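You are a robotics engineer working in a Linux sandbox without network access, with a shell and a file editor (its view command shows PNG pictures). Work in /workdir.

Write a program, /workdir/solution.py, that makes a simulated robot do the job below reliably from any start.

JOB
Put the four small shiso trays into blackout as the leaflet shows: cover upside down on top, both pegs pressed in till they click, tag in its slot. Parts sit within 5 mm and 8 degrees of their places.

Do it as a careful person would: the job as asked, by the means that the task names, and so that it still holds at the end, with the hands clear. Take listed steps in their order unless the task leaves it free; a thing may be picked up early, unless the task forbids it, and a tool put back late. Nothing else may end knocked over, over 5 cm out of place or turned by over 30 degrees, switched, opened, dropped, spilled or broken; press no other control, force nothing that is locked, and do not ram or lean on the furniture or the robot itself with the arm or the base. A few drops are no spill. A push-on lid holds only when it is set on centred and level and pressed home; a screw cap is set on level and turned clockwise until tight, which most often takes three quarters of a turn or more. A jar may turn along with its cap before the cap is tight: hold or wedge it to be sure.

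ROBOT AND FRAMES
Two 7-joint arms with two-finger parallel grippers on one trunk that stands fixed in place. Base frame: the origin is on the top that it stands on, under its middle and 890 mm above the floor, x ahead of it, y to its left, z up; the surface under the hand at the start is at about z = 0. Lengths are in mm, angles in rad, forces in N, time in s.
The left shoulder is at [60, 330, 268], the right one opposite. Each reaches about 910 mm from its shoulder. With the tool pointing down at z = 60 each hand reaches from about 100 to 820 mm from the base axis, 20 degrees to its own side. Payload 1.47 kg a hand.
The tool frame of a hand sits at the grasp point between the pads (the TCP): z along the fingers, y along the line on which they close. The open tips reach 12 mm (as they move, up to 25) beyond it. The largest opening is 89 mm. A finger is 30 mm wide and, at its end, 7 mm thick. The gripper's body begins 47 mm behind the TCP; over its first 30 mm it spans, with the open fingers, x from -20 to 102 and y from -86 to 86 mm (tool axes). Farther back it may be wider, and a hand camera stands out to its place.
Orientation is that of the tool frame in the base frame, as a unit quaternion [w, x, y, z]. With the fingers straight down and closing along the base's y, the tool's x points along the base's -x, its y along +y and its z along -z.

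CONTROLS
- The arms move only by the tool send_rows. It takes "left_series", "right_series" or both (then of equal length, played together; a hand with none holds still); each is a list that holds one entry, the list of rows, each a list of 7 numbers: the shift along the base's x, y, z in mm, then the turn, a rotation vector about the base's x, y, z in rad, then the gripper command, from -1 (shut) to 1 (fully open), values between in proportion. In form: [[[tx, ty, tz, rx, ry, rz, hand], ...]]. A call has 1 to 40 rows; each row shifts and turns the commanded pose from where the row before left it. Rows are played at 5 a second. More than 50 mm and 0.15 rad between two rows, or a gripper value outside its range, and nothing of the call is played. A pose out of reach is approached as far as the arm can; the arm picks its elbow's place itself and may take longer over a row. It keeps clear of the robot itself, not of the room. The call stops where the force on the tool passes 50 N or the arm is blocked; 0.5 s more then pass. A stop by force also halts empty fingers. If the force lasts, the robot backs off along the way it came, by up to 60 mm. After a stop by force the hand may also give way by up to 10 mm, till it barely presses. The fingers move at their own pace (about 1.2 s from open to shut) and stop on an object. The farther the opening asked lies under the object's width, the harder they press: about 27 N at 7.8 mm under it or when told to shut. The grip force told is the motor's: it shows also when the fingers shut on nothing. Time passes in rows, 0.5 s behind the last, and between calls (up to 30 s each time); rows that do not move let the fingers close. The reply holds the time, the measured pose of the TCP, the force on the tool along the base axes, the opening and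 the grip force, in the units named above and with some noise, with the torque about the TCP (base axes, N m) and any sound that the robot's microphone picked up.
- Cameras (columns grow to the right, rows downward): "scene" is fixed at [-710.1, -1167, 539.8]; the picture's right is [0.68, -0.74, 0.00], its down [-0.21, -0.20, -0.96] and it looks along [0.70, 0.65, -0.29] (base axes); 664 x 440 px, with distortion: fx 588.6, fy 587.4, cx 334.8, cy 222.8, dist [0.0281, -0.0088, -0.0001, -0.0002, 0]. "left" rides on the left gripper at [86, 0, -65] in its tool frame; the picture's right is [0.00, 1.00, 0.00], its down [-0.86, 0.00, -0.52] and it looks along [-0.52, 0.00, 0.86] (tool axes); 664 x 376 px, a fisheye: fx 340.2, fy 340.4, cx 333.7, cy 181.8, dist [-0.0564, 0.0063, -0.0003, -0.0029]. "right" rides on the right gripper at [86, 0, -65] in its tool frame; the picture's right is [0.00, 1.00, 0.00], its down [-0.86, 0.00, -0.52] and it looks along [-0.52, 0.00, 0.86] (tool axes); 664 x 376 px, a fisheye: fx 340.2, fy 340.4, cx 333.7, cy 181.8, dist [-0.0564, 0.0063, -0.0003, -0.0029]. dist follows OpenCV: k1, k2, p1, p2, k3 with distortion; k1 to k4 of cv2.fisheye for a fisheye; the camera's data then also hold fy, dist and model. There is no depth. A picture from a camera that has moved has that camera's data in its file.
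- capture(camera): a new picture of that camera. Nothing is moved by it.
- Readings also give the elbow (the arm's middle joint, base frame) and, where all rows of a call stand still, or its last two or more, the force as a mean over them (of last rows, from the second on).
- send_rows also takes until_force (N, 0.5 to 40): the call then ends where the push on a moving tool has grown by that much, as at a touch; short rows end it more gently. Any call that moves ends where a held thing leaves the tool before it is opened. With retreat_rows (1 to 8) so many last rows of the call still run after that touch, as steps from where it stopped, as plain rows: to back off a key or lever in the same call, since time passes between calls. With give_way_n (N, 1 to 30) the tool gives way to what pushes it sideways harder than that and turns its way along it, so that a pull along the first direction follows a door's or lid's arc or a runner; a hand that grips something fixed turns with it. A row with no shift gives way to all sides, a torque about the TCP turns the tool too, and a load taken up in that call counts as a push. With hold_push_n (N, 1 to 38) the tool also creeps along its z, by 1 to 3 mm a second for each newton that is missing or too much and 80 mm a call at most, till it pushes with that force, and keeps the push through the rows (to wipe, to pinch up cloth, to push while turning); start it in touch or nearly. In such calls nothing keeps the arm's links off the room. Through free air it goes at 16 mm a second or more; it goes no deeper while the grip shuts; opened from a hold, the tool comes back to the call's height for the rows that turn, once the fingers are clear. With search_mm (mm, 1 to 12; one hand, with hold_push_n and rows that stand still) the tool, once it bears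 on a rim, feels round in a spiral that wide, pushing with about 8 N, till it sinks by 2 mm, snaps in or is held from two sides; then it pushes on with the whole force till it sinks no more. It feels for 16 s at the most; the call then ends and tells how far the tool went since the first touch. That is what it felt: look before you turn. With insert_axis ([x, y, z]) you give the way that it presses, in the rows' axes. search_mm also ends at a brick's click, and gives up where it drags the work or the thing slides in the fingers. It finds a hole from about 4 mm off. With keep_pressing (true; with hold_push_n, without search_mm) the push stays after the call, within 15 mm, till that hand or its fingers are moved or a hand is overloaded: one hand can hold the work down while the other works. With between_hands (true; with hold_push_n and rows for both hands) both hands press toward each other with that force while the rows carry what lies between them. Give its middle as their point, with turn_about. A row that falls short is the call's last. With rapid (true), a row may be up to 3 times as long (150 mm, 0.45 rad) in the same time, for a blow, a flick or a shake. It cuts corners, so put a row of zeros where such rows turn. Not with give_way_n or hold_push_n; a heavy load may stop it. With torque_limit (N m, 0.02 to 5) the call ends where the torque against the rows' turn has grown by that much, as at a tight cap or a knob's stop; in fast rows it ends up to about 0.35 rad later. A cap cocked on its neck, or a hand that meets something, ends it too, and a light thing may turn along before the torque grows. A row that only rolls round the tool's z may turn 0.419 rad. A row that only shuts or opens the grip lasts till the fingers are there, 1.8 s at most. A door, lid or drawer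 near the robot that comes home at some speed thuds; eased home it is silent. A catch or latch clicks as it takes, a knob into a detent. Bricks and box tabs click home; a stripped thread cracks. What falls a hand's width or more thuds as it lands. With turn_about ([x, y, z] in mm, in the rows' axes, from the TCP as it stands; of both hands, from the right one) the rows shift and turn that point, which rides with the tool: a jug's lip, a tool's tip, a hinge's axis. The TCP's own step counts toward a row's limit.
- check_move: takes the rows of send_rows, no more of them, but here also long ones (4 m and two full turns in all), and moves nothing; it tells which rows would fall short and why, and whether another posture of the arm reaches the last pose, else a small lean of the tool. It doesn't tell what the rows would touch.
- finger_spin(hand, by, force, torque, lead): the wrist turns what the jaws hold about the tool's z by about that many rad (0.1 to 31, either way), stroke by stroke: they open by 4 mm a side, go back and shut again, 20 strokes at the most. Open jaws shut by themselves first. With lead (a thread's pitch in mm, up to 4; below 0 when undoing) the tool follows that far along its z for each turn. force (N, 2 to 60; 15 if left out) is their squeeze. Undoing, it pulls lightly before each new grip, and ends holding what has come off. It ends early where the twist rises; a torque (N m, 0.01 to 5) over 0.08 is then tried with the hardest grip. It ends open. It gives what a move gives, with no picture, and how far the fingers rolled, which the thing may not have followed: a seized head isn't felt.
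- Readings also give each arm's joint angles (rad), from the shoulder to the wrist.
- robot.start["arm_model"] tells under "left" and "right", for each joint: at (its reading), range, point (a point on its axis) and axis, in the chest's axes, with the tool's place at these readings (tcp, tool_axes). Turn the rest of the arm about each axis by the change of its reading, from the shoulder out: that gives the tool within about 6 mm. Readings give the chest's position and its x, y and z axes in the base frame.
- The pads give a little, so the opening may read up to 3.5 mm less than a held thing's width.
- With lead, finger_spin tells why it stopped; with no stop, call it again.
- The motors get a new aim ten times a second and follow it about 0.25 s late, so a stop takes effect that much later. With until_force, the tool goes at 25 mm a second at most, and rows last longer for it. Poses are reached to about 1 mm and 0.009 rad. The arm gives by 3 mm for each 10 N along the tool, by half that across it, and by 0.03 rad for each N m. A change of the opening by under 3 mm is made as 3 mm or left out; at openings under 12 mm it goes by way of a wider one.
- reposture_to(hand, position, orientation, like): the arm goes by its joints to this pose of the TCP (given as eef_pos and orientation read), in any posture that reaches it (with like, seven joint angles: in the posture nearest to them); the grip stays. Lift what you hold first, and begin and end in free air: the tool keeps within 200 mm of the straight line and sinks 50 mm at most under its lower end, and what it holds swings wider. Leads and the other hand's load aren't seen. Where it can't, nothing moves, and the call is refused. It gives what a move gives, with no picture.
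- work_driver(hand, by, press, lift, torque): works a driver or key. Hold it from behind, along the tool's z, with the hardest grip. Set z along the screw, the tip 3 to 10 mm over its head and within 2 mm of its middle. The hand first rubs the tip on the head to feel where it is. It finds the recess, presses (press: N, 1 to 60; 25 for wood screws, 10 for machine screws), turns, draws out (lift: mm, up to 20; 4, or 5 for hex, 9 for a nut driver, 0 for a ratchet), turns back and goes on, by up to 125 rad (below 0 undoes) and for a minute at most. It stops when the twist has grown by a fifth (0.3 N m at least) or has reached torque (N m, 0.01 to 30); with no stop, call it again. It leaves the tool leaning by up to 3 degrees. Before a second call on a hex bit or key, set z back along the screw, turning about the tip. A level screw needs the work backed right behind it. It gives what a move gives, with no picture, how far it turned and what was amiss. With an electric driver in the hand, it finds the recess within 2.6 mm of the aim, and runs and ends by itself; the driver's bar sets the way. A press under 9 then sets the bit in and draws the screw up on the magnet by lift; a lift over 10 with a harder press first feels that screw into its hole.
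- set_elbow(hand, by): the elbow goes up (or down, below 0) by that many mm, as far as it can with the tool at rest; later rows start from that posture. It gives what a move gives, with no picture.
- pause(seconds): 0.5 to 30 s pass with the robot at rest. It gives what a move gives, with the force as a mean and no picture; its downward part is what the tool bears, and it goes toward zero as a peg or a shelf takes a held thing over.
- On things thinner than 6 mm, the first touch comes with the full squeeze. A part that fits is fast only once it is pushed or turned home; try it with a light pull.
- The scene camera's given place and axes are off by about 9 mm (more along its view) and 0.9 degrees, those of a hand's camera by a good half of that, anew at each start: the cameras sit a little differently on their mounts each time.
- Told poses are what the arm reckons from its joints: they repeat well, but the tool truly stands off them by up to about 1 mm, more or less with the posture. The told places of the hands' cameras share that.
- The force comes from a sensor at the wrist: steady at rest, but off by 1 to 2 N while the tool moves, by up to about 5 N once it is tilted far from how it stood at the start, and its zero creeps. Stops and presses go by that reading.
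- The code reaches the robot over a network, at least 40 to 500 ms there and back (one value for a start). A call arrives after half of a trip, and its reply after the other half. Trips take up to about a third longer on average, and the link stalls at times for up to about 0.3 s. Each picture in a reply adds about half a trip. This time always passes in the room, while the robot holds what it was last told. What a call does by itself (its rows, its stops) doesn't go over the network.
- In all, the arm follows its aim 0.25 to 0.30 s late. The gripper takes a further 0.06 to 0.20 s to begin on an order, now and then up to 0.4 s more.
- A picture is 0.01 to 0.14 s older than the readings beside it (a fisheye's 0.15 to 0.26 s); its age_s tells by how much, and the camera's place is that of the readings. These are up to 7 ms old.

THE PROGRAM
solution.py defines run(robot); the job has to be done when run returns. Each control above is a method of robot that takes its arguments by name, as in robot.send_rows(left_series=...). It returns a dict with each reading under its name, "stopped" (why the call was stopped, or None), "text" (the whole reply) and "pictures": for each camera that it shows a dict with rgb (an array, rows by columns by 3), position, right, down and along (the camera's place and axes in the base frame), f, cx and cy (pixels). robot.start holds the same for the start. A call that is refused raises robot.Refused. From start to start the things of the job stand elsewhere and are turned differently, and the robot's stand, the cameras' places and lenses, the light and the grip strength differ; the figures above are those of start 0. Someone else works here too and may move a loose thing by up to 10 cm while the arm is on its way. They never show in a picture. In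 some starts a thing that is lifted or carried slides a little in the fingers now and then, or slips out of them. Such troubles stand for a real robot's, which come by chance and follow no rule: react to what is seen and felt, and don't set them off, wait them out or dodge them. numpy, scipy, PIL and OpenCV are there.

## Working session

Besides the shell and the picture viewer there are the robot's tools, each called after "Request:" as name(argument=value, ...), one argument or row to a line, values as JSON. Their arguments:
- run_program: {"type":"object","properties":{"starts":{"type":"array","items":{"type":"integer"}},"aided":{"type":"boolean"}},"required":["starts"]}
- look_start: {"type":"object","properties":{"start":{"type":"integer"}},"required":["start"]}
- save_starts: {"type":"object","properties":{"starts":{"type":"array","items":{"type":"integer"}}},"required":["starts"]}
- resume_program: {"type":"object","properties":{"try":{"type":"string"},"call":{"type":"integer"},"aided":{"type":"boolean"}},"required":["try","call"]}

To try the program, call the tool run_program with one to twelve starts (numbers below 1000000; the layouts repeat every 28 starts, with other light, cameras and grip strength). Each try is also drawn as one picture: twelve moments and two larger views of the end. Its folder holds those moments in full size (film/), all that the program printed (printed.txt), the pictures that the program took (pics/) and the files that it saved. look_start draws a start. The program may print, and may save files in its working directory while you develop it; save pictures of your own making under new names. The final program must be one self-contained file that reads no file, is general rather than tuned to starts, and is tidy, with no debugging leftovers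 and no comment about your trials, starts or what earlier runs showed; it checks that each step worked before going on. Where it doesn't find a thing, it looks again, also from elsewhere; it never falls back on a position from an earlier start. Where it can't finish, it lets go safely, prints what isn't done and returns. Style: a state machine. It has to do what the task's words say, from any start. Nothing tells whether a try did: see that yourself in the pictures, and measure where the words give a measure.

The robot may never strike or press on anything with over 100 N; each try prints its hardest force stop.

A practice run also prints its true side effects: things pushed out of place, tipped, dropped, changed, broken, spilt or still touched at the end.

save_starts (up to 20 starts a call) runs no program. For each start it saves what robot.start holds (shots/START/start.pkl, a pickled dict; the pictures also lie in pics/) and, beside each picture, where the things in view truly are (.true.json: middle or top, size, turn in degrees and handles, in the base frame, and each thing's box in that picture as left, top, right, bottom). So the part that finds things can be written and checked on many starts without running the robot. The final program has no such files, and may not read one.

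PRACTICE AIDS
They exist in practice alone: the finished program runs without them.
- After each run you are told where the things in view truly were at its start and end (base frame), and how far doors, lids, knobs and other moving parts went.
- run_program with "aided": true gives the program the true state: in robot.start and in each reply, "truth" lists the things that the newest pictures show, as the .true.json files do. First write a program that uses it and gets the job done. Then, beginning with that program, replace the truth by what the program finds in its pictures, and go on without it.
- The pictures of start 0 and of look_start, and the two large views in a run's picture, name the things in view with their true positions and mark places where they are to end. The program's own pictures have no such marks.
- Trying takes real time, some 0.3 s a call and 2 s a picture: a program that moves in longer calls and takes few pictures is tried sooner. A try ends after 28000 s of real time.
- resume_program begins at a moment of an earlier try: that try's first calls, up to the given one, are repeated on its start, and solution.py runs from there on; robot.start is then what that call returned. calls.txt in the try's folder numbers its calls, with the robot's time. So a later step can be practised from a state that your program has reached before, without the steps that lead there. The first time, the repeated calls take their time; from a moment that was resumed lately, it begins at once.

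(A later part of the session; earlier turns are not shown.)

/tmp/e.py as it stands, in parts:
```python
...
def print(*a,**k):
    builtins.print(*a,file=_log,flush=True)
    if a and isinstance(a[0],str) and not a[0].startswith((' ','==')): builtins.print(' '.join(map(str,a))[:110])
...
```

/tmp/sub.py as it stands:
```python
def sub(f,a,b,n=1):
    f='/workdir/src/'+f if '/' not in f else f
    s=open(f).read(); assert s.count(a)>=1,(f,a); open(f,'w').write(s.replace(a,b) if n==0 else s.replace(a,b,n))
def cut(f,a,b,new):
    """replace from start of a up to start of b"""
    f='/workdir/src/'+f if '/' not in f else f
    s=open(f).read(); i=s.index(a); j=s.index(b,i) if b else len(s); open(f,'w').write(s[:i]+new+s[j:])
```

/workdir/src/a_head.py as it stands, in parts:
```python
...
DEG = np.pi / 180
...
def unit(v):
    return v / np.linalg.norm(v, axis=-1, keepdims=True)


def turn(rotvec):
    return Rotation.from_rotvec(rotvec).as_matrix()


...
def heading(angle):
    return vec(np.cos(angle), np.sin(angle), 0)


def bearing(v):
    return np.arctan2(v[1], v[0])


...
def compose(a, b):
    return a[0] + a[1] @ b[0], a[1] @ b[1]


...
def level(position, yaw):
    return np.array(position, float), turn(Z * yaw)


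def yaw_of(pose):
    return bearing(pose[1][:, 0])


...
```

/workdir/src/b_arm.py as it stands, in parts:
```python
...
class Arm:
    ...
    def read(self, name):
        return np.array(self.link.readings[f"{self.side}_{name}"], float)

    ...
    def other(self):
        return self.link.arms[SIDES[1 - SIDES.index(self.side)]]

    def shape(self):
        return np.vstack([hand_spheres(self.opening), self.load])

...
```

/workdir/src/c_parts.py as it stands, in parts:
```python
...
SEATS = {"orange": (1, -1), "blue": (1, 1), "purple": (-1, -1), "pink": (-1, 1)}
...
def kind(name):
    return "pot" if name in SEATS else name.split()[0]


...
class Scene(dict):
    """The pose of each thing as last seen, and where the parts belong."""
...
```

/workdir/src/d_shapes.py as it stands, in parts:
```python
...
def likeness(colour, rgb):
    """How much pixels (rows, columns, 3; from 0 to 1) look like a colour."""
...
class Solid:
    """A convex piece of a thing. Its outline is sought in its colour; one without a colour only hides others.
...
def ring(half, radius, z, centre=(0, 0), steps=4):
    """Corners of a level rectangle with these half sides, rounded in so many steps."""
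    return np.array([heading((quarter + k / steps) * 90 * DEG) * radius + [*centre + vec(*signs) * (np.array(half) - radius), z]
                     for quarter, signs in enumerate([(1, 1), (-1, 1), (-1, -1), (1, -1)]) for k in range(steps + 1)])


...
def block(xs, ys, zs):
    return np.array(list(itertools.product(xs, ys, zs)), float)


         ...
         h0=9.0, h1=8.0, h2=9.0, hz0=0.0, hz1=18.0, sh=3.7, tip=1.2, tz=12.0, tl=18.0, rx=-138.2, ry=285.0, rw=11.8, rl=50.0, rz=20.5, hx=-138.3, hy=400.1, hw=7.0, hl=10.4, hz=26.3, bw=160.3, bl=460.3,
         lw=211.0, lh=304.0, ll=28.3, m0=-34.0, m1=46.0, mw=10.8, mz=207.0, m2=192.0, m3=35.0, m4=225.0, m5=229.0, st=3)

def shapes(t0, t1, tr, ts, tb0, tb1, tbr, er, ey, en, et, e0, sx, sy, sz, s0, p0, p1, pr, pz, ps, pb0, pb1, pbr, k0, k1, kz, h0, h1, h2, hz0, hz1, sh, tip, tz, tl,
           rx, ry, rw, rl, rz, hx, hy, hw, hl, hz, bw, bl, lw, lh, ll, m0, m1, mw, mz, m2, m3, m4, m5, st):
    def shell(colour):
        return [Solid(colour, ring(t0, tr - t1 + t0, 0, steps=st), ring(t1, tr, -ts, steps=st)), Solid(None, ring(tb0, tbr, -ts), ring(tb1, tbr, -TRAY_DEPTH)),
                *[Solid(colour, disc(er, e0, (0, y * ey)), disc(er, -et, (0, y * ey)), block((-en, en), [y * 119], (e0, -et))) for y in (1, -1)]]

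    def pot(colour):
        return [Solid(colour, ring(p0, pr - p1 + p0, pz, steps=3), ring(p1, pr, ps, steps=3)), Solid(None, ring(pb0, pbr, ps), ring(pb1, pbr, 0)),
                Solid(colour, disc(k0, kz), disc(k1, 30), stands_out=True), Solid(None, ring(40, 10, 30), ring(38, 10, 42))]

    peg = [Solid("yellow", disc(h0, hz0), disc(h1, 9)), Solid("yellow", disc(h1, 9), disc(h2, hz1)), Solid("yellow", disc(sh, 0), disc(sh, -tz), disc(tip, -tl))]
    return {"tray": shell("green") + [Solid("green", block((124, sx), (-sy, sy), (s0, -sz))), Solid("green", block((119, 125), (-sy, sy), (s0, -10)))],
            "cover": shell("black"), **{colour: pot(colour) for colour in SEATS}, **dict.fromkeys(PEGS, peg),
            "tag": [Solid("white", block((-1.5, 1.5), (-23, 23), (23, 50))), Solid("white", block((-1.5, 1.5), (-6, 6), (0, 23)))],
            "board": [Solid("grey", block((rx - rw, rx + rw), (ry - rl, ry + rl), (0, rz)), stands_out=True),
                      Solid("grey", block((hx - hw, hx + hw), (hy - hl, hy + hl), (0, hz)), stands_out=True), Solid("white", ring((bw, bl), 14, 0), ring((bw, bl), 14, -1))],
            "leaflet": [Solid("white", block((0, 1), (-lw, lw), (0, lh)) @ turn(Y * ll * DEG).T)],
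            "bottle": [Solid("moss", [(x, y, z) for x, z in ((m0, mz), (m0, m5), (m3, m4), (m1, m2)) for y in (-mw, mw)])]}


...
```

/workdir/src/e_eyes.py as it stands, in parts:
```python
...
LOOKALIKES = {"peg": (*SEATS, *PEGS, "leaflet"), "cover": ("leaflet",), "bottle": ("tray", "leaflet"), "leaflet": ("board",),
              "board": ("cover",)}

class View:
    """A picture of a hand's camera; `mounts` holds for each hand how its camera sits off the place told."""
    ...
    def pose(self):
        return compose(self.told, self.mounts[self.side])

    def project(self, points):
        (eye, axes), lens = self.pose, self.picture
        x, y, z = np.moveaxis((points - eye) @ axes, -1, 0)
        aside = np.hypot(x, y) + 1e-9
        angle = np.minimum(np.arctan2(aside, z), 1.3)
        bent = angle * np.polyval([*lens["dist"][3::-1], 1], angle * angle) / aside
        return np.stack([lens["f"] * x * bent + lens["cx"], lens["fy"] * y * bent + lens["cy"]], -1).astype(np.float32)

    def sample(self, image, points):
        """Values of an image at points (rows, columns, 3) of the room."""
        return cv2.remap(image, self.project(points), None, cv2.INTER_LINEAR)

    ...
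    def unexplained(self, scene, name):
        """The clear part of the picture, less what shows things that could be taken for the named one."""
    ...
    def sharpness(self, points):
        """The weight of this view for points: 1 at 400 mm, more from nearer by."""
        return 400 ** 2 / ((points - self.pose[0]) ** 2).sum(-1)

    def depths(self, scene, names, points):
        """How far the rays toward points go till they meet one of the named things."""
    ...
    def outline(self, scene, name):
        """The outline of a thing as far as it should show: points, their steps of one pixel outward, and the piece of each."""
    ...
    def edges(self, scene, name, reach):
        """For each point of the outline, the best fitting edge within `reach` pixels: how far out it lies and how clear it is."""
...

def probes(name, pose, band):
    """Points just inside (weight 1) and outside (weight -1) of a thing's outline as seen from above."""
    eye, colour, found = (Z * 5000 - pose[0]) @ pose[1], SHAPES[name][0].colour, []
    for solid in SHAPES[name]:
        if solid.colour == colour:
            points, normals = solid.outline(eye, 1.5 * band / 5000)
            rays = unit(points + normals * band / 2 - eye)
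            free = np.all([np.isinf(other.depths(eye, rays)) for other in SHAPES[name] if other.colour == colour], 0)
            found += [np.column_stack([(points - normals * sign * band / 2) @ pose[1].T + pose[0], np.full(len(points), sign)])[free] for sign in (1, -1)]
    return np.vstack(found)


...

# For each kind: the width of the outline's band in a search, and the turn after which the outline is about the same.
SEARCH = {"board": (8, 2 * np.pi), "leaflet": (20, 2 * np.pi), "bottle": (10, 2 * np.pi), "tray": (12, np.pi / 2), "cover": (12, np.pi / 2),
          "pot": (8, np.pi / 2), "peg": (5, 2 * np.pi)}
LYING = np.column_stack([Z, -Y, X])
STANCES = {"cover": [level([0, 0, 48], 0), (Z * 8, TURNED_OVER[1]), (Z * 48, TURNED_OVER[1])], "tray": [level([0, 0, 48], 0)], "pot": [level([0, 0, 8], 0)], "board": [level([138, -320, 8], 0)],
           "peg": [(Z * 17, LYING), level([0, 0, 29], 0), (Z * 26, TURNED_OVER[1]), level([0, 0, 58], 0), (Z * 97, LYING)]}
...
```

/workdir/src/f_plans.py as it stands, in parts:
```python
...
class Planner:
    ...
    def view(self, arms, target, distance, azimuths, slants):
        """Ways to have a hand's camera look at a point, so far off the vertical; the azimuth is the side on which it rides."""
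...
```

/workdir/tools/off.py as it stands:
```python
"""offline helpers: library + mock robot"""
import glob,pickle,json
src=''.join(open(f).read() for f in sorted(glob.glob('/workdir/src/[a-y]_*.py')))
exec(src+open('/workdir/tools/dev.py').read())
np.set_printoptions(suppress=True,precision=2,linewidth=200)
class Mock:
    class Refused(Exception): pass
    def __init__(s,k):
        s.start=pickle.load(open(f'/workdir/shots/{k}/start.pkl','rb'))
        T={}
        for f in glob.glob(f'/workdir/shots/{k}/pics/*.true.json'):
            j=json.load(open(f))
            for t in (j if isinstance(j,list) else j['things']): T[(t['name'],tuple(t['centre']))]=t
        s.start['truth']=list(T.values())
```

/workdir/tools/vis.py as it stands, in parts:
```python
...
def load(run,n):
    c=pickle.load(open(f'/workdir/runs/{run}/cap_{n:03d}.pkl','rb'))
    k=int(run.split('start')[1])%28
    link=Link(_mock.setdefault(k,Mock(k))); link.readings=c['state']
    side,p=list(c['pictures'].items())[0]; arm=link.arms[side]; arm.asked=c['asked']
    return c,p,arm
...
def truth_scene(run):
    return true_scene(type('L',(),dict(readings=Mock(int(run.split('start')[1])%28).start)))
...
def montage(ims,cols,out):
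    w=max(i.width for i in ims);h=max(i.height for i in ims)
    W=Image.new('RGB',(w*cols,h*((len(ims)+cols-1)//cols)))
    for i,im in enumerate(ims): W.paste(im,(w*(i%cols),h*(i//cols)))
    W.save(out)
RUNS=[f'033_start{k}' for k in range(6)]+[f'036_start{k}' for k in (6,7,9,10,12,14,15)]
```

```bash
cd /workdir && python3 - <<'E'
exec(open('/tmp/sub.py').read())
sub('d_shapes.py','m0=-34.0, m1=46.0, mw=10.8, mz=207.0, m2=192.0, m3=35.0, m4=225.0, m5=229.0','m0=-33.6, m1=48.0, mw=11.4, mz=208.0, m2=190.0, m3=37.0, m4=225.0, m5=228.3')
E
(python3 /tmp/v8.py 0 > /tmp/o0.txt 2>&1 &) ; python3 /tmp/v8.py 1 > /tmp/o1.txt 2>&1; sleep 20; cat /tmp/o0.txt /tmp/o1.txt; cat tools/geo.py /tmp/v3.py
```

```text
033_start0 tra 0.27/0.26 3,-1 1.4s| tra 0.93/0.83 0,0 1.4s| cov 0.84/0.66 0,-0 1.5s| boa 0.16/0.18 1268,177 1.1s| lea 0.69/0.13 2,-0 0.5s| bot 0.36/0.29 2,1 0.6s| peg 0.82/0.74 1,-0 2.4s| peg 0.74/0.61 2,0 11.2s|
033_start2 tra 0.36/0.33 6,-1 1.0s| tra 0.91/0.81 0,-0 1.4s| cov 0.83/0.68 0,-0 1.5s| boa 0.16/0.19 1166,178 1.0s| lea 0.70/0.45 3,-0 0.5s| bot 0.48/0.32 2,1 0.6s| peg 0.76/0.76 1,0 6.6s| peg 0.47/0.49 9,-0 8.9s|
033_start4 tra 0.61/0.56 1,-0 0.9s| tra 0.94/0.85 0,-0 0.8s| cov 0.77/0.63 0,-0 0.7s| boa 0.18/0.15 1100,178 0.5s| lea 0.60/0.04 3,0 0.3s| bot 0.31/0.27 2,-1 0.3s| peg 0.80/0.50 2,0 1.2s| peg 0.78/0.47 1,0 1.2s|
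036_start6 tra 0.40/0.37 1,0 0.8s| tra 0.92/0.84 0,-0 0.8s| cov 0.79/0.63 0,-0 0.9s| boa 0.21/0.18 1101,177 0.6s| lea 0.63/0.08 2,0 0.3s| bot 0.33/0.30 2,-1 0.4s| peg 0.74/0.72 1,-0 6.1s| peg 0.72/0.70 1,0 6.2s|
036_start9 tra 0.43/0.39 4,0 0.6s| tra 0.94/0.84 0,0 0.8s| cov 0.79/0.67 0,0 0.9s| boa 0.18/0.17 1147,177 0.6s| lea 0.64/0.08 2,0 0.3s| bot 0.35/0.21 3,2 0.3s| peg 0.76/0.35 2,0 1.2s| peg 0.79/0.72 1,-0 2.4s|
036_start12 tra 0.28/0.28 2,90 0.5s| tra 0.90/0.82 0,-0 0.8s| cov 0.83/0.64 0,0 0.8s| boa 0.22/0.17 1127,179 0.5s| lea 0.69/0.44 2,0 0.3s| bot 0.37/0.11 2,-1 0.4s| peg 0.77/0.53 2,-0 1.2s| peg 0.83/0.44 2,0 1.2s|
036_start15 tra 0.47/0.42 5,-0 0.8s| tra 0.94/0.84 0,0 0.8s| cov 0.80/0.68 0,-0 0.9s| boa 0.16/0.12 1136,-179 0.7s| lea 0.71/0.10 2,0 0.3s| bot 0.33/0.22 3,2 0.4s| peg 0.80/0.59 1,-0 1.2s| peg 0.82/0.71 1,-0 2.2s|
033_start1 tra 0.19/0.00 8,-180 0.6s| tra 0.92/0.82 0,-0 1.4s| cov 0.74/0.59 0,-0 4.0s| boa 0.17/0.14 1146,177 1.1s| lea 0.65/0.40 2,0 0.5s| bot 0.34/0.23 2,2 0.6s| peg 0.79/0.65 1,-0 2.4s| peg 0.65/0.47 1,-0 10.8s|
033_start3 tra 0.19/0.16 9,-180 0.6s| tra 0.92/0.83 0,0 1.5s| cov 0.82/0.62 0,0 1.4s| boa 0.18/0.19 1178,177 1.0s| lea 0.68/0.16 2,-0 0.5s| bot 0.42/0.27 1,2 0.6s| peg 0.80/0.80 0,-0 4.1s| peg 0.81/0.86 0,-0 4.0s|
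033_start5 tra 0.31/0.29 5,-1 1.1s| tra 0.93/0.86 0,-0 1.1s| cov 0.75/0.64 0,-0 1.9s| boa 0.17/0.17 1179,177 0.6s| lea 0.68/0.43 2,-0 0.3s| bot 0.60/0.43 1,1 0.3s| peg 0.78/0.53 1,0 1.3s| peg 0.53/0.75 11,-0 1.4s|
036_start7 tra 0.26/0.22 3,-0 0.6s| tra 0.86/0.77 1,0 0.6s| cov 0.69/0.56 0,-0 1.5s| boa 0.22/0.19 1105,179 0.5s| lea 0.71/0.40 1,0 0.3s| bot 0.33/0.14 21,-2 0.3s| peg 0.88/0.63 1,0 1.2s| peg 0.79/0.30 1,-0 1.2s|
036_start10 tra 0.32/0.26 3,-1 0.6s| tra 0.93/0.82 0,0 0.8s| cov 0.80/0.64 0,-0 0.6s| boa 0.16/0.17 1178,178 0.6s| lea 0.74/0.11 1,-0 0.3s| bot 0.70/0.38 1,0 0.3s| peg 0.88/0.86 0,-0 1.4s| peg 0.86/0.54 1,-0 1.4s|
036_start14 tra 0.47/0.42 5,-0 0.8s| tra 0.89/0.79 1,0 0.8s| cov 0.77/0.64 0,0 0.6s| boa 0.18/0.16 1106,177 0.6s| lea 0.67/0.04 3,-0 0.3s| bot 0.33/0.28 4,0 0.4s| peg 0.74/0.73 1,0 6.0s| peg 0.73/0.72 0,-0 6.0s|
"""offline shape fit: sets = list of (scene, mounts, beliefs, [(view, scene_names)])"""
_oi=Solid.__init__
def _init(s,colour,*c,**k): _oi(s,colour,*c,**k); s.corners=np.vstack(c)
Solid.__init__=_init
def geo_rates(view,scene,name,points,steps,pieces,dC):
    pos,ax=scene[name]; loc=(points-pos)@ax; g=(steps/(steps**2).sum(1,keepdims=True))@ax
    out=np.zeros((len(points),len(dC)))
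    for k in np.unique(pieces):
        s=SHAPES[name][k]; r=np.flatnonzero(pieces==k); a,b=s.ends; d=b-a
        f=np.clip(np.einsum('nec,ec->ne',loc[r,None]-a,d)/(d*d).sum(1),0,1)
        e=np.linalg.norm(a+f[...,None]*d-loc[r,None],axis=2).argmin(1); f=f[np.arange(len(r)),e]
        ia,ib=(np.linalg.norm(x[e][:,None]-s.corners,axis=2).argmin(1) for x in (a,b))
        for j,D in enumerate(dC):
            D=D[name][k]
            if D.any(): out[r,j]=((D[ia]*(1-f)[:,None]+D[ib]*f[:,None])*g[r]).sum(1)
    return out
def geo_step(sets,keys,reach=3,intr=False):
    global SHAPES
    SHAPES=shapes(**G)
    dC=[]
    for k in keys:
        S=shapes(**{**G,k:G[k]+.01}); dC.append({n:[(a.corners-b.corners)/.01 for a,b in zip(S[n],SHAPES[n])] for n in S})
    K=len(keys); H=np.eye(K)/9; b=np.zeros(K); allres=collections.defaultdict(list); intrs=[]
    for items in sets:   # items: (mounts, {var:(pose,firm)}, [(view,scene,{name:var})])
        m,B,obs=items; col={n:slice(K+20+6*i,K+26+6*i) for i,n in enumerate(B)}; N=K+20+6*len(B)
        A=np.zeros((N,N)); r=np.zeros(N); cur={}
        for view,scene,names in obs:
            for name,var in names.items():
                cur[var]=scene[name]
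                p,st,pc=view.outline(scene,name); e=view.edges(scene,name,reach)
                if not len(p): continue
                g=st/(st**2).sum(1,keepdims=True); J=np.zeros((len(p),N)); told=view.told[1]; o=K+10*SIDES.index(view.side)
                J[:,:K]=geo_rates(view,scene,name,p,st,pc,dC)
                J[:,col[var]]=np.hstack([g,np.cross(p-scene[name][0],g)])
                J[:,o:o+6]=-np.hstack([g@told,np.cross(p-view.pose[0],g)@told])
                u=view.project(p)-[view.picture['cx'],view.picture['cy']]; n2=view.project(p+st)-view.project(p); n2/=(n2**2).sum(1,keepdims=True)
                J[:,o+6]=(u*n2).sum(1); J[:,o+7:o+9]=n2; J[:,o+9]=(u*n2).sum(1)*(u*u).sum(1)/view.f**2
                w=e.strengths/(1+(e.offsets/(.4*reach))**2)**2/1.44
                A+=(J.T*w)@J; r+=(J.T*w)@e.offsets
                for k in np.unique(pc): allres[kind(name),k]+=list(e.offsets[(pc==k)&(e.strengths>.5)])
        for i,s in enumerate(SIDES):
            o=K+10*i; A[o:o+6,o:o+6]+=MOUNT_STIFFNESS; r[o:o+6]+=MOUNT_STIFFNESS@twist_to(m[s],level([0,0,0],0))
            A[o+6:o+10,o+6:o+10]+=np.diag(1/np.square([.01,2,2,.01]) if intr else [1e12]*4)
        for v,(pose,firm) in B.items():
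            A[col[v],col[v]]+=firm
            if v in cur: r[col[v]]+=firm@twist_to(cur[v],pose)
        Ci=np.linalg.inv(A[K:,K:]); H+=A[:K,:K]-A[:K,K:]@Ci@A[K:,:K]; b+=r[:K]-A[:K,K:]@Ci@r[K:]
        intrs.append((Ci,A[K:,:K],r[K:]))
    d=np.linalg.solve(H,b); sd=np.sqrt(np.diag(np.linalg.inv(H)))
    if intr:
        for Ci,C,r in intrs:
            x=Ci@(r-C@d); s=np.sqrt(np.diag(Ci)); print(x[6:10]*[100,1,1,100],x[16:20]*[100,1,1,100],'+-',s[6:10]*[100,1,1,100],s[:6]*[1,1,1,57,57,57])
    for k,x in zip(keys,d): G[k]=round(G[k]+x,2)
    SHAPES=shapes(**G)
    return dict(zip(keys,sd.round(2))),{k:(len(v),round(np.median(v),2),round(np.median(np.abs(v)),2)) for k,v in allres.items() if v}
exec(open('/workdir/tools/vis.py').read()); exec(open('/workdir/tools/geo.py').read())
SHAPES=shapes(**G)
data=[]
for run in RUNS:
    sc,m,B=pickle.load(open(f'/tmp/fit3_{run}.pkl','rb')); sc=Scene(sc)
    B={k:(sc[k],np.eye(6)*1e4) if k!='bottle' else B[k] for k in ('bottle','tray')}
    data.append((sc,m,B,[View(*load(run,n)[1:],m) for n in range(1,15)]))
keys='m0 m1 mw mz m2 m3 m4 m5'.split()
for it,reach in enumerate((6,4,3,2,2)):
    for sc,m,B,views in data: adjust(sc,views,B,(reach,reach))
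    sd,res=geo_step([(m,B,[(v,sc,{n:n for n in B}) for v in views]) for sc,m,B,views in data],keys,reach)
print({k:float(G[k]) for k in keys},res['bottle',0])
```

```bash
cd /workdir && python3 - <<'E'
exec(open('/tmp/sub.py').read())
sub('d_shapes.py','''[Solid("grey", block((rx - rw, rx + rw), (ry - rl, ry + rl), (0, rz)), stands_out=True),
                      Solid("grey", block((hx - hw, hx + hw), (hy - hl, hy + hl), (0, hz)), stands_out=True), Solid("white", ring((bw, bl), 14, 0), ring((bw, bl), 14, -1))]''',
'''[Solid("white", ring((bw, bl), 14, 0), ring((bw, bl), 14, -1)), Solid("grey", block((rx - rw, rx + rw), (ry - rl, ry + rl), (0, rz)), stands_out=True),
                      Solid("grey", block((hx - hw, hx + hw), (hy - hl, hy + hl), (0, hz)), stands_out=True)]''')
sub('e_eyes.py','"board": (8, 2 * np.pi)','"board": (20, np.pi)')
sub('e_eyes.py','level([138, -320, 8], 0)','level([0, 0, 8], 0)')
E
cat > /tmp/a1.py <<'E'
exec(open('/workdir/tools/vis.py').read())
for k in range(28):
    s=truth_scene(f'x_start{k}')
    print(k,' '.join(f"{n[:3]} {s[n][0][:2].round().astype(int).tolist()} {yaw_of(s[n])/DEG:.0f}" for n in ('board','leaflet','bottle','tray','cover')))
E
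python3 /tmp/a1.py
cat > /tmp/a2.py <<'E'
exec(open('/workdir/tools/vis.py').read())
for run in RUNS+['036_start0']:
    fs=sorted(glob.glob(f'/workdir/runs/{run}/cap_*.pkl')); out=[]
    for f in fs[14:]:
        c=pickle.load(open(f,'rb')); n=int(f[-7:-4])
        if any(kind(x) in('peg','tag') for x in c['names']): out.append(f"{n}{'h' if c['held'] else ''}{'t' if 'tag' in c['names'] else ''}{'T' if 'tray' in c['names'] else ''}")
    print(run,' '.join(out))
E
python3 /tmp/a2.py
```

```text
0 boa [319, -211] 0 lea [498, -201] -1 bot [239, 363] 0 tra [335, -191] -180 cov [295, -588] 113
1 boa [325, -200] 0 lea [498, -200] 0 bot [239, 363] 0 tra [340, -180] -180 cov [284, -564] -112
2 boa [318, -143] -1 lea [498, -150] 0 bot [239, 413] 0 tra [334, -123] 179 cov [369, -530] 90
3 boa [325, -200] 0 lea [503, -200] 1 bot [239, 363] 0 tra [340, -180] -180 cov [276, -580] -1
4 boa [325, -100] 0 lea [498, -100] 0 bot [239, 463] 0 tra [317, -66] -82 cov [307, -485] 109
5 boa [325, -200] 0 lea [505, -208] 1 bot [239, 363] 0 tra [315, -209] -4 cov [313, -570] 2
6 boa [325, -100] 0 lea [498, -100] 0 bot [239, 463] 0 tra [293, -111] 105 cov [320, -503] 120
7 boa [313, 95] -1 lea [498, 100] 0 bot [239, 663] 0 tra [263, 56] 104 cov [287, -300] 173
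8 boa [318, -234] 0 lea [500, -292] 1 bot [239, 363] 0 tra [333, -214] -180 cov [318, -603] -165
9 boa [325, -200] 0 lea [498, -200] 0 bot [239, 363] 0 tra [340, -180] -180 cov [259, -502] 91
10 boa [325, -200] 0 lea [498, -200] 0 bot [239, 363] 0 tra [340, -180] -180 cov [379, -572] 89
11 boa [325, -200] 0 lea [507, -219] 0 bot [239, 363] 0 tra [340, -180] -180 cov [298, -580] -160
12 boa [312, -125] -1 lea [505, -85] -1 bot [239, 463] 0 tra [247, -129] 95 cov [290, -515] -20
13 boa [325, -200] 0 lea [498, -200] 0 bot [239, 363] 0 tra [291, -180] -81 cov [342, -604] -75
14 boa [325, -150] 0 lea [498, -150] 0 bot [239, 413] 0 tra [340, -130] -180 cov [345, -541] 67
15 boa [320, -194] 0 lea [498, -200] 0 bot [239, 363] 0 tra [335, -174] -180 cov [293, -509] 109
16 boa [318, -156] -1 lea [502, -135] 0 bot [239, 413] 0 tra [298, -139] 10 cov [287, -501] 160
17 boa [312, 228] -1 lea [500, 258] 1 bot [239, 763] 0 tra [286, 268] -89 cov [244, -68] -96
18 boa [325, -100] 0 lea [498, -100] 0 bot [239, 463] 0 tra [260, -130] 94 cov [313, -467] 101
19 boa [320, 202] 0 lea [503, 274] 0 bot [239, 763] 0 tra [335, 222] -180 cov [232, -120] -88
20 boa [325, -100] 0 lea [498, -100] 0 bot [239, 463] 0 tra [340, -80] -180 cov [321, -459] 179
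21 boa [313, -196] -1 lea [507, -180] 0 bot [239, 363] 0 tra [329, -176] 179 cov [318, -573] -1
22 boa [325, -200] 0 lea [507, -201] 0 bot [239, 363] 0 tra [340, -180] -180 cov [288, -493] 103
23 boa [319, -97] 0 lea [498, -100] 0 bot [239, 463] 0 tra [335, -77] -180 cov [308, -500] 97
24 boa [325, -200] 0 lea [504, -213] -1 bot [239, 363] 0 tra [340, -180] -180 cov [338, -572] -169
25 boa [325, 200] 0 lea [498, 200] 0 bot [239, 763] 0 tra [340, 220] -180 cov [247, -114] 100
26 boa [324, -145] 0 lea [498, -100] 0 bot [239, 463] 0 tra [273, -159] 87 cov [327, -539] -98
27 boa [325, -150] 0 lea [498, -150] 0 bot [239, 413] 0 tra [340, -130] -180 cov [309, -434] 89
033_start0 34 35 36 37 38 39 40 41hT 42
033_start1 31 32 33 34 35hT 36T 37 38 39 40 41 42 43 44hT 45T 46 47t 48htT 49tT 50tT
033_start2 31 32hT 33T 34 35 36 37 38 39hT 40T 41 42 43 44t 45htT 46tT 47tT
033_start3 32 33hT 34T 35 36 37 38hT 39T 40 41t 42htT 43tT 44tT
033_start4 40 41hT 42T 43 44 45 46 47 48h 49 50 51hT 52T 53 54 55 56 57 58 59 60 61 62 63 64 65 66 67 68 69 70
033_start5 33 34hT 35T 36 37 38 39 40 41hT 42T 43 44t 45htT 46tT 47tT
036_start6 33 34hT 35T 36T 37 38 39 40 41 42 43hT 44T 45T 46t 47htT 48tT 49tT
036_start7 33 34hT 35T 36T 37 38 39 40 41hT 42T 43T 44t 45t 46t 47t 48t 49t 50t 51t 52t 53t 54t 55t 56t 57t 58t 59t 60t 61t
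036_start9 38 39hT 40T 41T 42 43 44 45hT 46T 47T 48t 49t 50t 51t 52t 53t 54t 55t 56t 57t 58t 59t 60t 61t 62t 63t 64t 65t
036_start10 34 35 36 37hT 38T 39T 40 41 42 43hT 44T 45T 46t 47t 48t 49htT 50tT 51tT
036_start12 35 36hT 37T 38T 39 40 41 42hT 43T 44T 45t 46htT 47tT 48tT
036_start14 36 37hT 38T 39T 40 41 42 43 44 45 46 47 48
036_start15 31 32hT 33T 34T 35 36 37hT 38T 39 40 41 42 43 44 45 46
036_start0 31 32 33 34 35 36hT 37T 38T 39 40 41 42 43 44 45 46 47 48hT 49T 50T 51t 52htT 53tT 54tT
```

```bash
cd /workdir && (python3 /tmp/v8.py 0 > /tmp/o0.txt 2>&1 &) ; python3 /tmp/v8.py 1 > /tmp/o1.txt 2>&1; sleep 15; cat /tmp/o0.txt /tmp/o1.txt | sed 's/.*cov/cov/'
cat > /tmp/a3.py <<'E'
exec(open('/workdir/tools/vis.py').read())
def zoom(view,scene,name,half=45,scale=4,draw=True,text=''):
    c=view.project(scene[name][0]+scene[name][1][:,2]*(25 if name=='tag' else 0))
    x0,y0=int(c[0]-half),int(c[1]-half)
    im=Image.fromarray((view.rgb*255).astype(np.uint8)).crop((x0,y0,x0+2*half,y0+2*half)).resize((2*half*scale,)*2,Image.BICUBIC); d=ImageDraw.Draw(im)
    if draw:
        e=view.edges(scene,name,3)
        if len(e.points):
          for p,o,s in zip((view.project(e.points)+.5-[x0,y0])*scale,e.offsets,e.strengths):
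            d.rectangle([p[0]-.6,p[1]-.6,p[0]+.6,p[1]+.6],fill=(0,255,255) if s>.5 and abs(o)<1.2 else (255,0,0) if s>.5 else (120,0,255))
    im=im.rotate(180); ImageDraw.Draw(im).text((3,3),text,fill=(255,255,0)); return im
E
cat /tmp/a3.py | tail -n +2 >> tools/vis.py
cat > /tmp/a4.py <<'E'
exec(open('/workdir/tools/vis.py').read())
ims=[]
for run,ns in (('036_start6',(33,34,35,36,37,38)),('036_start12',(35,36,37,38,39,42))):
    sc,m=pickle.load(open(f'/tmp/found_{run}.pkl','rb'))
    for n in ns:
        c,p,arm=load(run,n); v=View(p,arm,m); s=Scene(c['prior']); name=[x for x in c['names'] if kind(x)=='peg'][0]
        ims.append(zoom(v,s,name,half=55,scale=3,draw=False,text=f'{run} {n}'))
montage(ims,4,'/workdir/view/m.png')
E
python3 /tmp/a4.py
```

```text
cov 0.84/0.66 0,-0 0.9s| boa 0.35/0.27 237,180 0.7s| lea 0.69/0.44 2,-0 0.3s| bot 0.36/0.29 2,1 0.4s| peg 0.83/0.83 1,0 1.3s| peg 0.83/0.33 1,0 1.3s|
cov 0.83/0.68 0,-0 0.9s| boa 0.54/0.46 41,-180 0.9s| lea 0.70/0.45 3,-0 0.3s| bot 0.48/0.32 2,1 0.4s| peg 0.77/0.71 1,0 3.9s| peg 0.51/0.48 4,-0 6.4s|
cov 0.77/0.63 0,-0 0.6s| boa 0.37/0.36 77,-0 0.7s| lea 0.60/0.37 3,0 0.3s| bot 0.31/0.27 2,-1 0.3s| peg 0.77/0.46 1,-0 2.3s| peg 0.71/0.46 1,-0 6.0s|
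cov 0.79/0.63 0,-0 1.0s| boa 0.34/0.32 71,180 0.6s| lea 0.63/0.35 2,0 0.3s| bot 0.33/0.30 2,-1 0.4s| peg 0.80/0.56 1,-0 1.3s| peg 0.73/0.71 0,0 6.1s|
cov 0.79/0.67 0,0 1.0s| boa 0.59/0.47 1,-0 0.7s| lea 0.64/0.41 2,0 0.3s| bot 0.35/0.21 3,2 0.4s| peg 0.83/0.58 1,0 1.2s| peg 0.89/0.69 1,-0 2.5s|
cov 0.83/0.64 0,0 0.8s| boa 0.61/0.46 1,-0 0.8s| lea 0.69/0.44 2,0 0.3s| bot 0.37/0.11 2,-1 0.4s| peg 0.83/0.44 2,0 1.2s| peg 0.83/0.39 1,-0 2.2s|
cov 0.80/0.68 0,-0 0.9s| boa 0.62/0.48 1,-0 0.7s| lea 0.71/0.10 2,0 0.3s| bot 0.33/0.22 3,2 0.3s| peg 0.86/0.41 1,0 1.1s| peg 0.88/0.73 1,-0 2.2s|
cov 0.74/0.59 0,-0 2.4s| boa 0.14/0.15 380,180 0.7s| lea 0.65/0.40 2,0 0.3s| bot 0.34/0.23 2,2 0.4s| peg 0.81/0.74 1,0 1.5s| peg 0.74/0.57 1,0 6.4s|
cov 0.82/0.62 0,0 0.8s| boa 0.64/0.49 0,-0 0.8s| lea 0.68/0.16 2,-0 0.3s| bot 0.42/0.27 1,2 0.4s| peg 0.88/0.86 0,-0 2.4s| peg 0.86/0.87 0,-0 2.3s|
cov 0.75/0.64 0,-0 1.8s| boa 0.64/0.53 1,-0 0.9s| lea 0.68/0.43 2,-0 0.3s| bot 0.60/0.43 1,1 0.3s| peg 0.80/0.47 1,0 1.2s| peg 0.75/0.27 1,0 1.4s|
cov 0.69/0.56 0,-0 1.6s| boa 0.52/0.35 29,0 0.6s| lea 0.71/0.40 1,0 0.3s| bot 0.33/0.14 21,-2 0.3s| peg 0.88/0.61 1,0 1.2s| peg 0.78/0.31 1,-0 1.3s|
cov 0.80/0.64 0,-0 0.6s| boa 0.18/0.17 992,179 0.5s| lea 0.74/0.11 1,-0 0.3s| bot 0.70/0.38 1,0 0.4s| peg 0.88/0.86 0,-0 1.4s| peg 0.86/0.54 1,-0 1.4s|
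cov 0.77/0.64 0,0 0.6s| boa 0.38/0.28 238,-180 0.7s| lea 0.67/0.38 3,-0 0.3s| bot 0.33/0.28 4,0 0.4s| peg 0.74/0.75 1,0 6.2s| peg 0.75/0.74 0,-0 6.0s|
```

View /workdir/view/m.png

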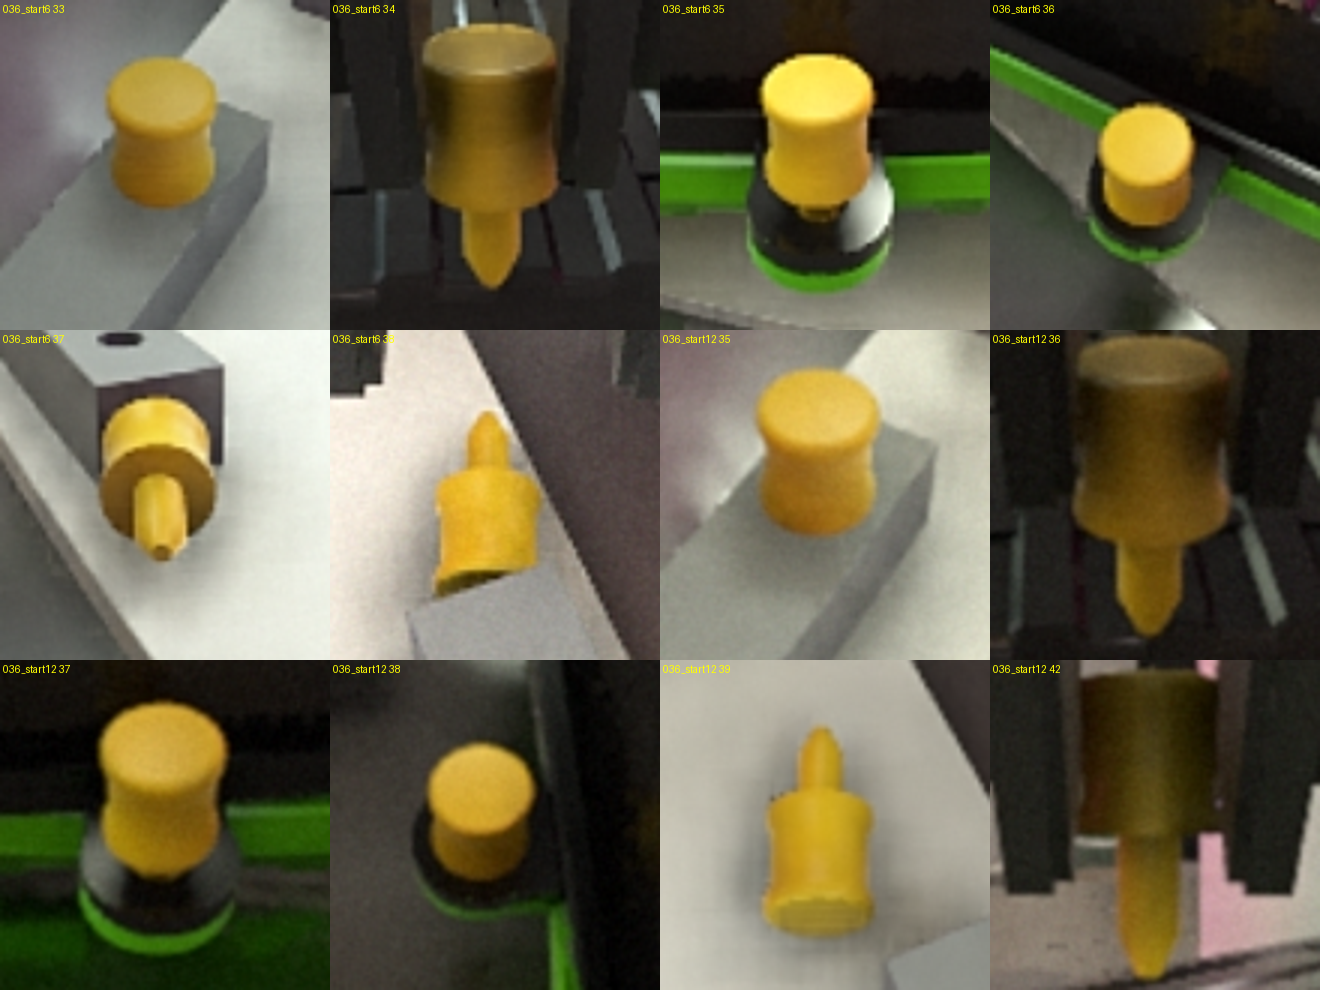

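```bash
cd /workdir && cat > /tmp/a5.py <<'E'
exec(open('/workdir/tools/vis.py').read())
ims=[]
for run in ('033_start1','036_start10','036_start6','033_start0'):
    sc,m=pickle.load(open(f'/tmp/found_{run}.pkl','rb'))
    views=[View(*load(run,n)[1:],m) for n in range(1,9)]
    xs,ys=np.arange(-50,750,3.),np.arange(-950,950,3.)
    grid=np.stack(np.meshgrid(xs,ys,[8.],indexing='ij'),-1)[:,:,0]
    tot=sum(v.sample(np.dstack([v.rgb*v.clear[...,None],v.clear]),grid)*v.sharpness(grid)[...,None] for v in views)
    rgb=tot[...,:3]/(tot[...,3:]+1e-6)
    ims.append(Image.fromarray((rgb*255).clip(0,255).astype(np.uint8)).rotate(180))
    G_=0;W=0
    for v in views:
        im=v.sample(np.dstack([likeness('white',v.rgb),v.clear]),grid)
        ok=cv2.erode(im[...,1],np.ones((5,5)))>.99
        g=np.dstack([cv2.Sobel(im[...,0],-1,0,1),cv2.Sobel(im[...,0],-1,1,0)])/4
        g=g/(np.linalg.norm(g,axis=2,keepdims=True)+.2)
        w=(ok*v.sharpness(grid))[...,None]; G_=G_+g*w; W=W+w
    g=G_/(W+.05)
    ims.append(Image.fromarray((np.dstack([g,g[...,:1]*0])*127+127).clip(0,255).astype(np.uint8)).rotate(180))
montage(ims,2,'/workdir/view/m.png')
E
python3 /tmp/a5.py
```

```text
(no output)
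```

View /workdir/view/m.png

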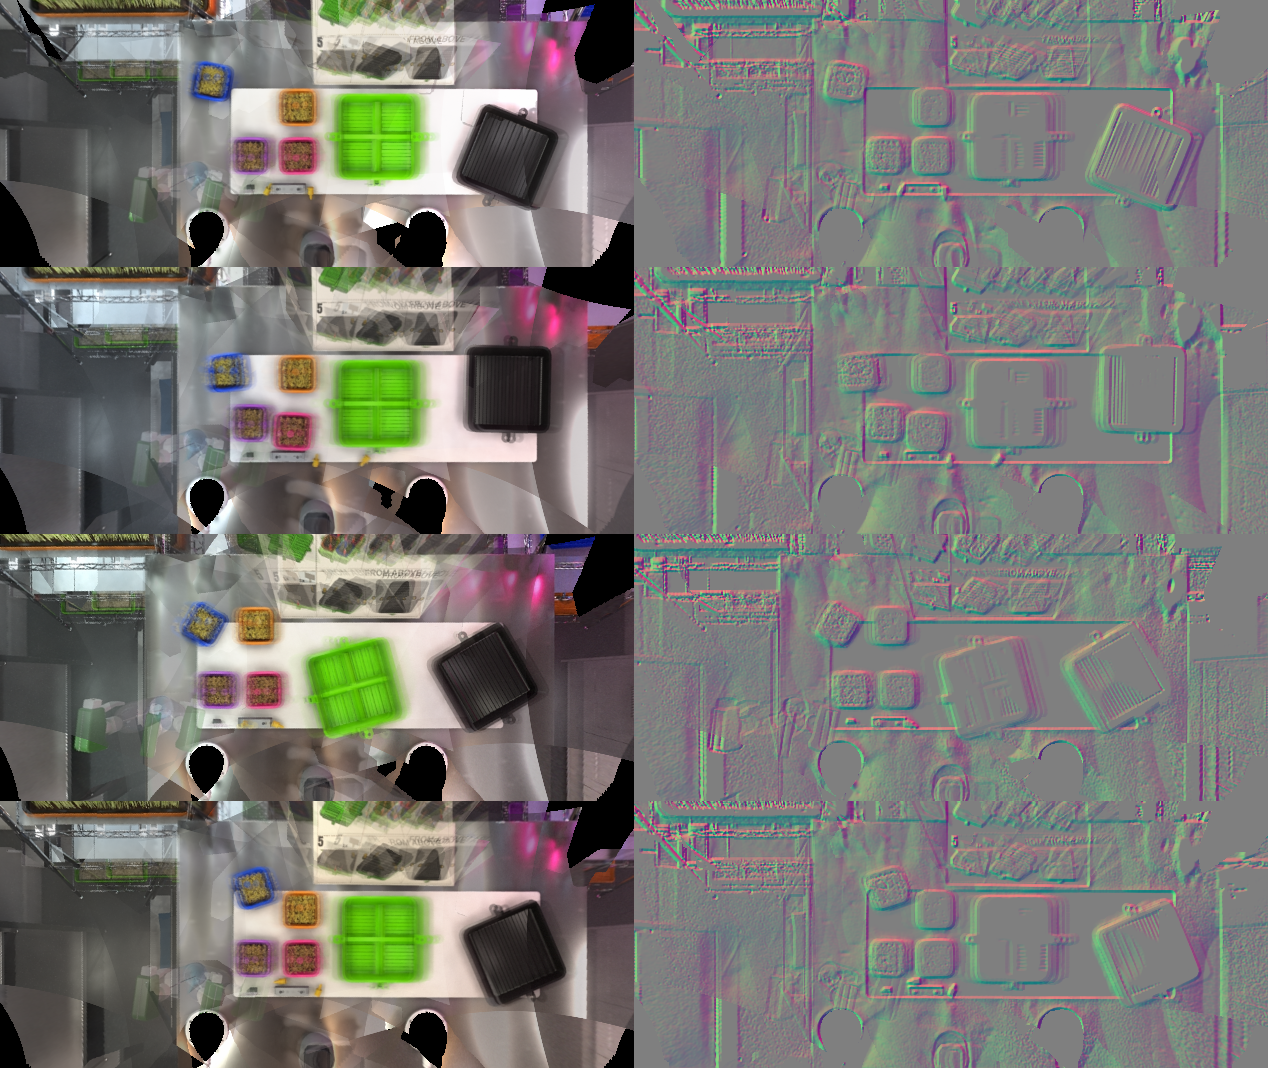

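```bash
cd /workdir && cp src/e_eyes.py /tmp/e_eyes_old.py && python3 - <<'E'
exec(open('/tmp/sub.py').read())
cut('e_eyes.py','def probes(','# For each kind: the width','''def plan_outline(name, pose, spacing):
    """Points on a thing's outline as seen from above, and the bearings of the outward normals there."""
    eye, colour, found = (Z * 5000 - pose[0]) @ pose[1], SHAPES[name][0].colour, []
    for solid in SHAPES[name]:
        if solid.colour == colour:
            points, normals = solid.outline(eye, spacing / 5000)
            rays = unit(points + normals * spacing / 3 - eye)
            free = np.all([np.isinf(other.depths(eye, rays)) for other in SHAPES[name] if other.colour == colour], 0)
            found.append(np.column_stack([points @ pose[1].T + pose[0], bearing(pose[1] @ normals.T)])[free])
    return np.vstack(found)


def slopes(views, images, grid):
    """How a colour falls off on a level grid, toward each of 16 bearings; images hold its likeness and a mask."""
    total, weights = 0, 0.05
    for view, image in zip(views, images):
        flat, mask = cv2.split(view.sample(image, grid))
        weight = (cv2.erode(mask, None) > 0.9) * view.sharpness(grid).astype(np.float32)
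        slope = np.array([cv2.Sobel(flat, -1, 0, 1), cv2.Sobel(flat, -1, 1, 0)]) / -4
        total, weights = total + slope * weight * 1.5 / (np.hypot(*slope) + 0.5), weights + weight
    return np.tensordot(np.float32([heading(k * np.pi / 8)[:2] for k in range(16)]), total / weights, 1)


def peaks(scene, views, name, stance, centre, half, count):
    """Poses, turned from a stance about the vertical, at which the views show a thing's colour within its outline."""
    step, period = SEARCH[kind(name)]
    points = plan_outline(name, stance, 2 * step)
    size = np.linalg.norm(points[:, :2], axis=1).max()
    pad = int(size / step) + 2
    xs, ys = (np.arange(-(h // step) - pad, h // step + pad + 1) * step + c for c, h in zip(centre, half))
    images = [cv2.blur(np.dstack([likeness(SHAPES[name][0].colour, view.rgb), view.unexplained(scene, name)]), (3, 3)) for view in views]
    heights = np.round(points[:, 2] / (4 * step))
    maps = {z: slopes(views, images, np.stack(np.meshgrid(xs, ys, [points[heights == z, 2].mean()], indexing="ij"), -1)[:, :, 0])
            for z in np.unique(heights)}
    yaws = np.linspace(0, period, int(period * size / step / 1.5) + 1, endpoint=False)
    votes = np.zeros((len(yaws), len(xs) - 2 * pad, len(ys) - 2 * pad), np.float32)
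    for vote, yaw in zip(votes, yaws):
        cells = np.round(points[:, :3] @ turn(Z * yaw).T / step).astype(int) + pad
        for (i, j, _), z, k in zip(cells, heights, np.round((points[:, 3] + yaw) / np.pi * 8).astype(int) % 16):
            vote += maps[z][k, i:i + vote.shape[0], j:j + vote.shape[1]]
    best, found = votes.max(0) / len(points), []
    while len(found) < count and best.max() > 0.08:
        i, j = np.unravel_index(best.argmax(), best.shape)
        found.append(compose(level([xs[i + pad], ys[j + pad], 0], yaws[votes[:, i, j].argmax()]), stance))
        best[max(i - 5, 0):i + 6, max(j - 5, 0):j + 6] = 0
    return found


''')
cut('e_eyes.py','# For each kind: the width','LYING =','''# For each kind: the grid step of a search, and the turn after which the outline is about the same.
SEARCH = {"board": (6, np.pi), "leaflet": (10, 2 * np.pi), "bottle": (5, 2 * np.pi), "tray": (6, np.pi / 2), "cover": (6, np.pi / 2),
          "pot": (4, np.pi / 2), "peg": (2.5, 2 * np.pi)}
''')
sub('e_eyes.py','"board": ("cover",)}','"board": ("tray", "cover", *SEATS)}')
E
(python3 /tmp/v8.py 0 > /tmp/o0.txt 2>&1 &) ; python3 /tmp/v8.py 1 > /tmp/o1.txt 2>&1; sleep 15; cat /tmp/o0.txt /tmp/o1.txt
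```

```text
033_start0 tra 0.27/0.26 3,-1 0.8s| tra 0.93/0.83 0,0 0.8s| cov 0.84/0.66 0,-0 0.8s| boa 0.63/0.51 1,-0 1.1s| lea 0.69/0.11 2,-0 0.3s| bot 0.36/0.22 2,1 0.3s| peg 0.84/0.82 1,0 1.2s| peg 0.82/0.36 1,-0 1.2s|
033_start2 tra 0.36/0.33 6,-1 0.8s| tra 0.91/0.81 0,-0 0.8s| cov 0.83/0.68 0,-0 0.8s| boa 0.69/0.62 0,-0 1.1s| lea 0.70/0.45 3,-0 0.3s| bot 0.47/0.32 2,1 0.3s| peg 0.83/0.65 1,0 2.5s| peg 0.65/0.75 2,0 2.6s|
033_start4 tra 0.61/0.56 1,-0 0.9s| tra 0.94/0.85 0,-0 0.9s| cov 0.77/0.63 0,-0 1.1s| boa 0.63/0.43 2,-0 1.2s| lea 0.60/0.06 3,0 0.3s| bot 0.31/0.27 2,-1 0.3s| peg 0.88/0.53 2,0 1.3s| peg 0.84/0.36 1,0 2.6s|
036_start6 tra 0.40/0.37 1,0 0.6s| tra 0.92/0.84 0,-0 0.9s| cov 0.79/0.63 0,-0 1.1s| boa 0.56/0.40 2,-0 1.3s| lea 0.63/0.06 2,0 0.3s| bot 0.34/0.26 2,-1 0.4s| peg 0.82/0.74 1,-0 1.4s| peg 0.86/0.46 0,0 2.6s|
036_start9 tra 0.43/0.39 4,0 0.9s| tra 0.94/0.84 0,0 0.9s| cov 0.79/0.67 0,0 1.1s| boa 0.59/0.47 1,-0 1.3s| lea 0.65/0.12 2,0 0.4s| bot 0.35/0.25 3,2 0.4s| peg 0.83/0.31 1,0 1.3s| peg 0.87/0.35 1,0 2.7s|
036_start12 tra 0.28/0.28 2,90 0.9s| tra 0.90/0.82 0,-0 0.9s| cov 0.83/0.64 0,0 0.9s| boa 0.61/0.46 1,-0 1.1s| lea 0.69/0.46 2,0 0.3s| bot 0.37/0.30 2,-1 0.4s| peg 0.83/0.34 2,0 1.3s| peg 0.81/0.52 1,0 2.6s|
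036_start15 tra 0.47/0.42 5,-0 1.0s| tra 0.94/0.84 0,0 1.0s| cov 0.80/0.68 0,-0 1.1s| boa 0.63/0.48 1,-0 1.3s| lea 0.71/0.13 2,0 0.4s| bot 0.32/0.21 3,2 0.4s| peg 0.86/0.35 1,0 1.3s| peg 0.88/0.39 1,-0 2.6s|
033_start1 tra 0.19/0.00 8,-180 0.3s| tra 0.92/0.82 0,-0 0.8s| cov 0.72/0.57 0,-0 2.1s| boa 0.60/0.48 1,-0 1.1s| lea 0.67/0.09 2,-0 0.3s| bot 0.50/0.23 1,1 0.3s| peg 0.81/0.84 1,0 1.2s| peg 0.84/0.56 1,0 1.2s|
033_start3 tra 0.20/0.00 13,-180 0.4s| tra 0.92/0.82 0,0 0.8s| cov 0.82/0.62 0,0 0.7s| boa 0.65/0.50 0,-0 1.1s| lea 0.68/0.15 2,-0 0.3s| bot 0.41/0.28 1,2 0.3s| peg 0.87/0.86 0,0 2.3s| peg 0.86/0.87 0,-0 2.3s|
033_start5 tra 0.31/0.29 5,-1 0.6s| tra 0.93/0.86 0,-0 0.9s| cov 0.75/0.57 0,-0 1.0s| boa 0.61/0.50 1,-0 1.2s| lea 0.67/0.14 2,-0 0.3s| bot 0.47/0.41 2,2 0.4s| peg 0.80/0.47 1,0 1.4s| peg 0.85/0.57 1,-0 2.7s|
036_start7 tra 0.26/0.22 3,-0 0.6s| tra 0.90/0.81 1,0 0.9s| cov 0.68/0.55 0,-0 1.7s| boa 0.67/0.36 0,-0 1.3s| lea 0.69/0.39 1,0 0.4s| bot 0.60/0.34 2,-1 0.4s| peg 0.88/0.61 1,0 1.3s| peg 0.84/0.36 1,0 2.7s|
036_start10 tra 0.32/0.26 3,-1 0.9s| tra 0.93/0.82 0,0 0.9s| cov 0.80/0.64 0,-0 0.7s| boa 0.67/0.73 0,0 1.3s| lea 0.74/0.10 1,-0 0.4s| bot 0.70/0.43 1,0 0.4s| peg 0.87/0.85 0,0 1.6s| peg 0.85/0.54 1,0 1.5s|
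036_start14 tra 0.47/0.42 5,-0 1.0s| tra 0.89/0.79 1,0 1.0s| cov 0.77/0.64 0,0 1.0s| boa 0.63/0.55 1,0 1.3s| lea 0.67/0.04 3,-0 0.3s| bot 0.34/0.29 4,0 0.4s| peg 0.79/0.64 1,0 1.6s| peg 0.83/0.37 0,-0 2.7s|
```

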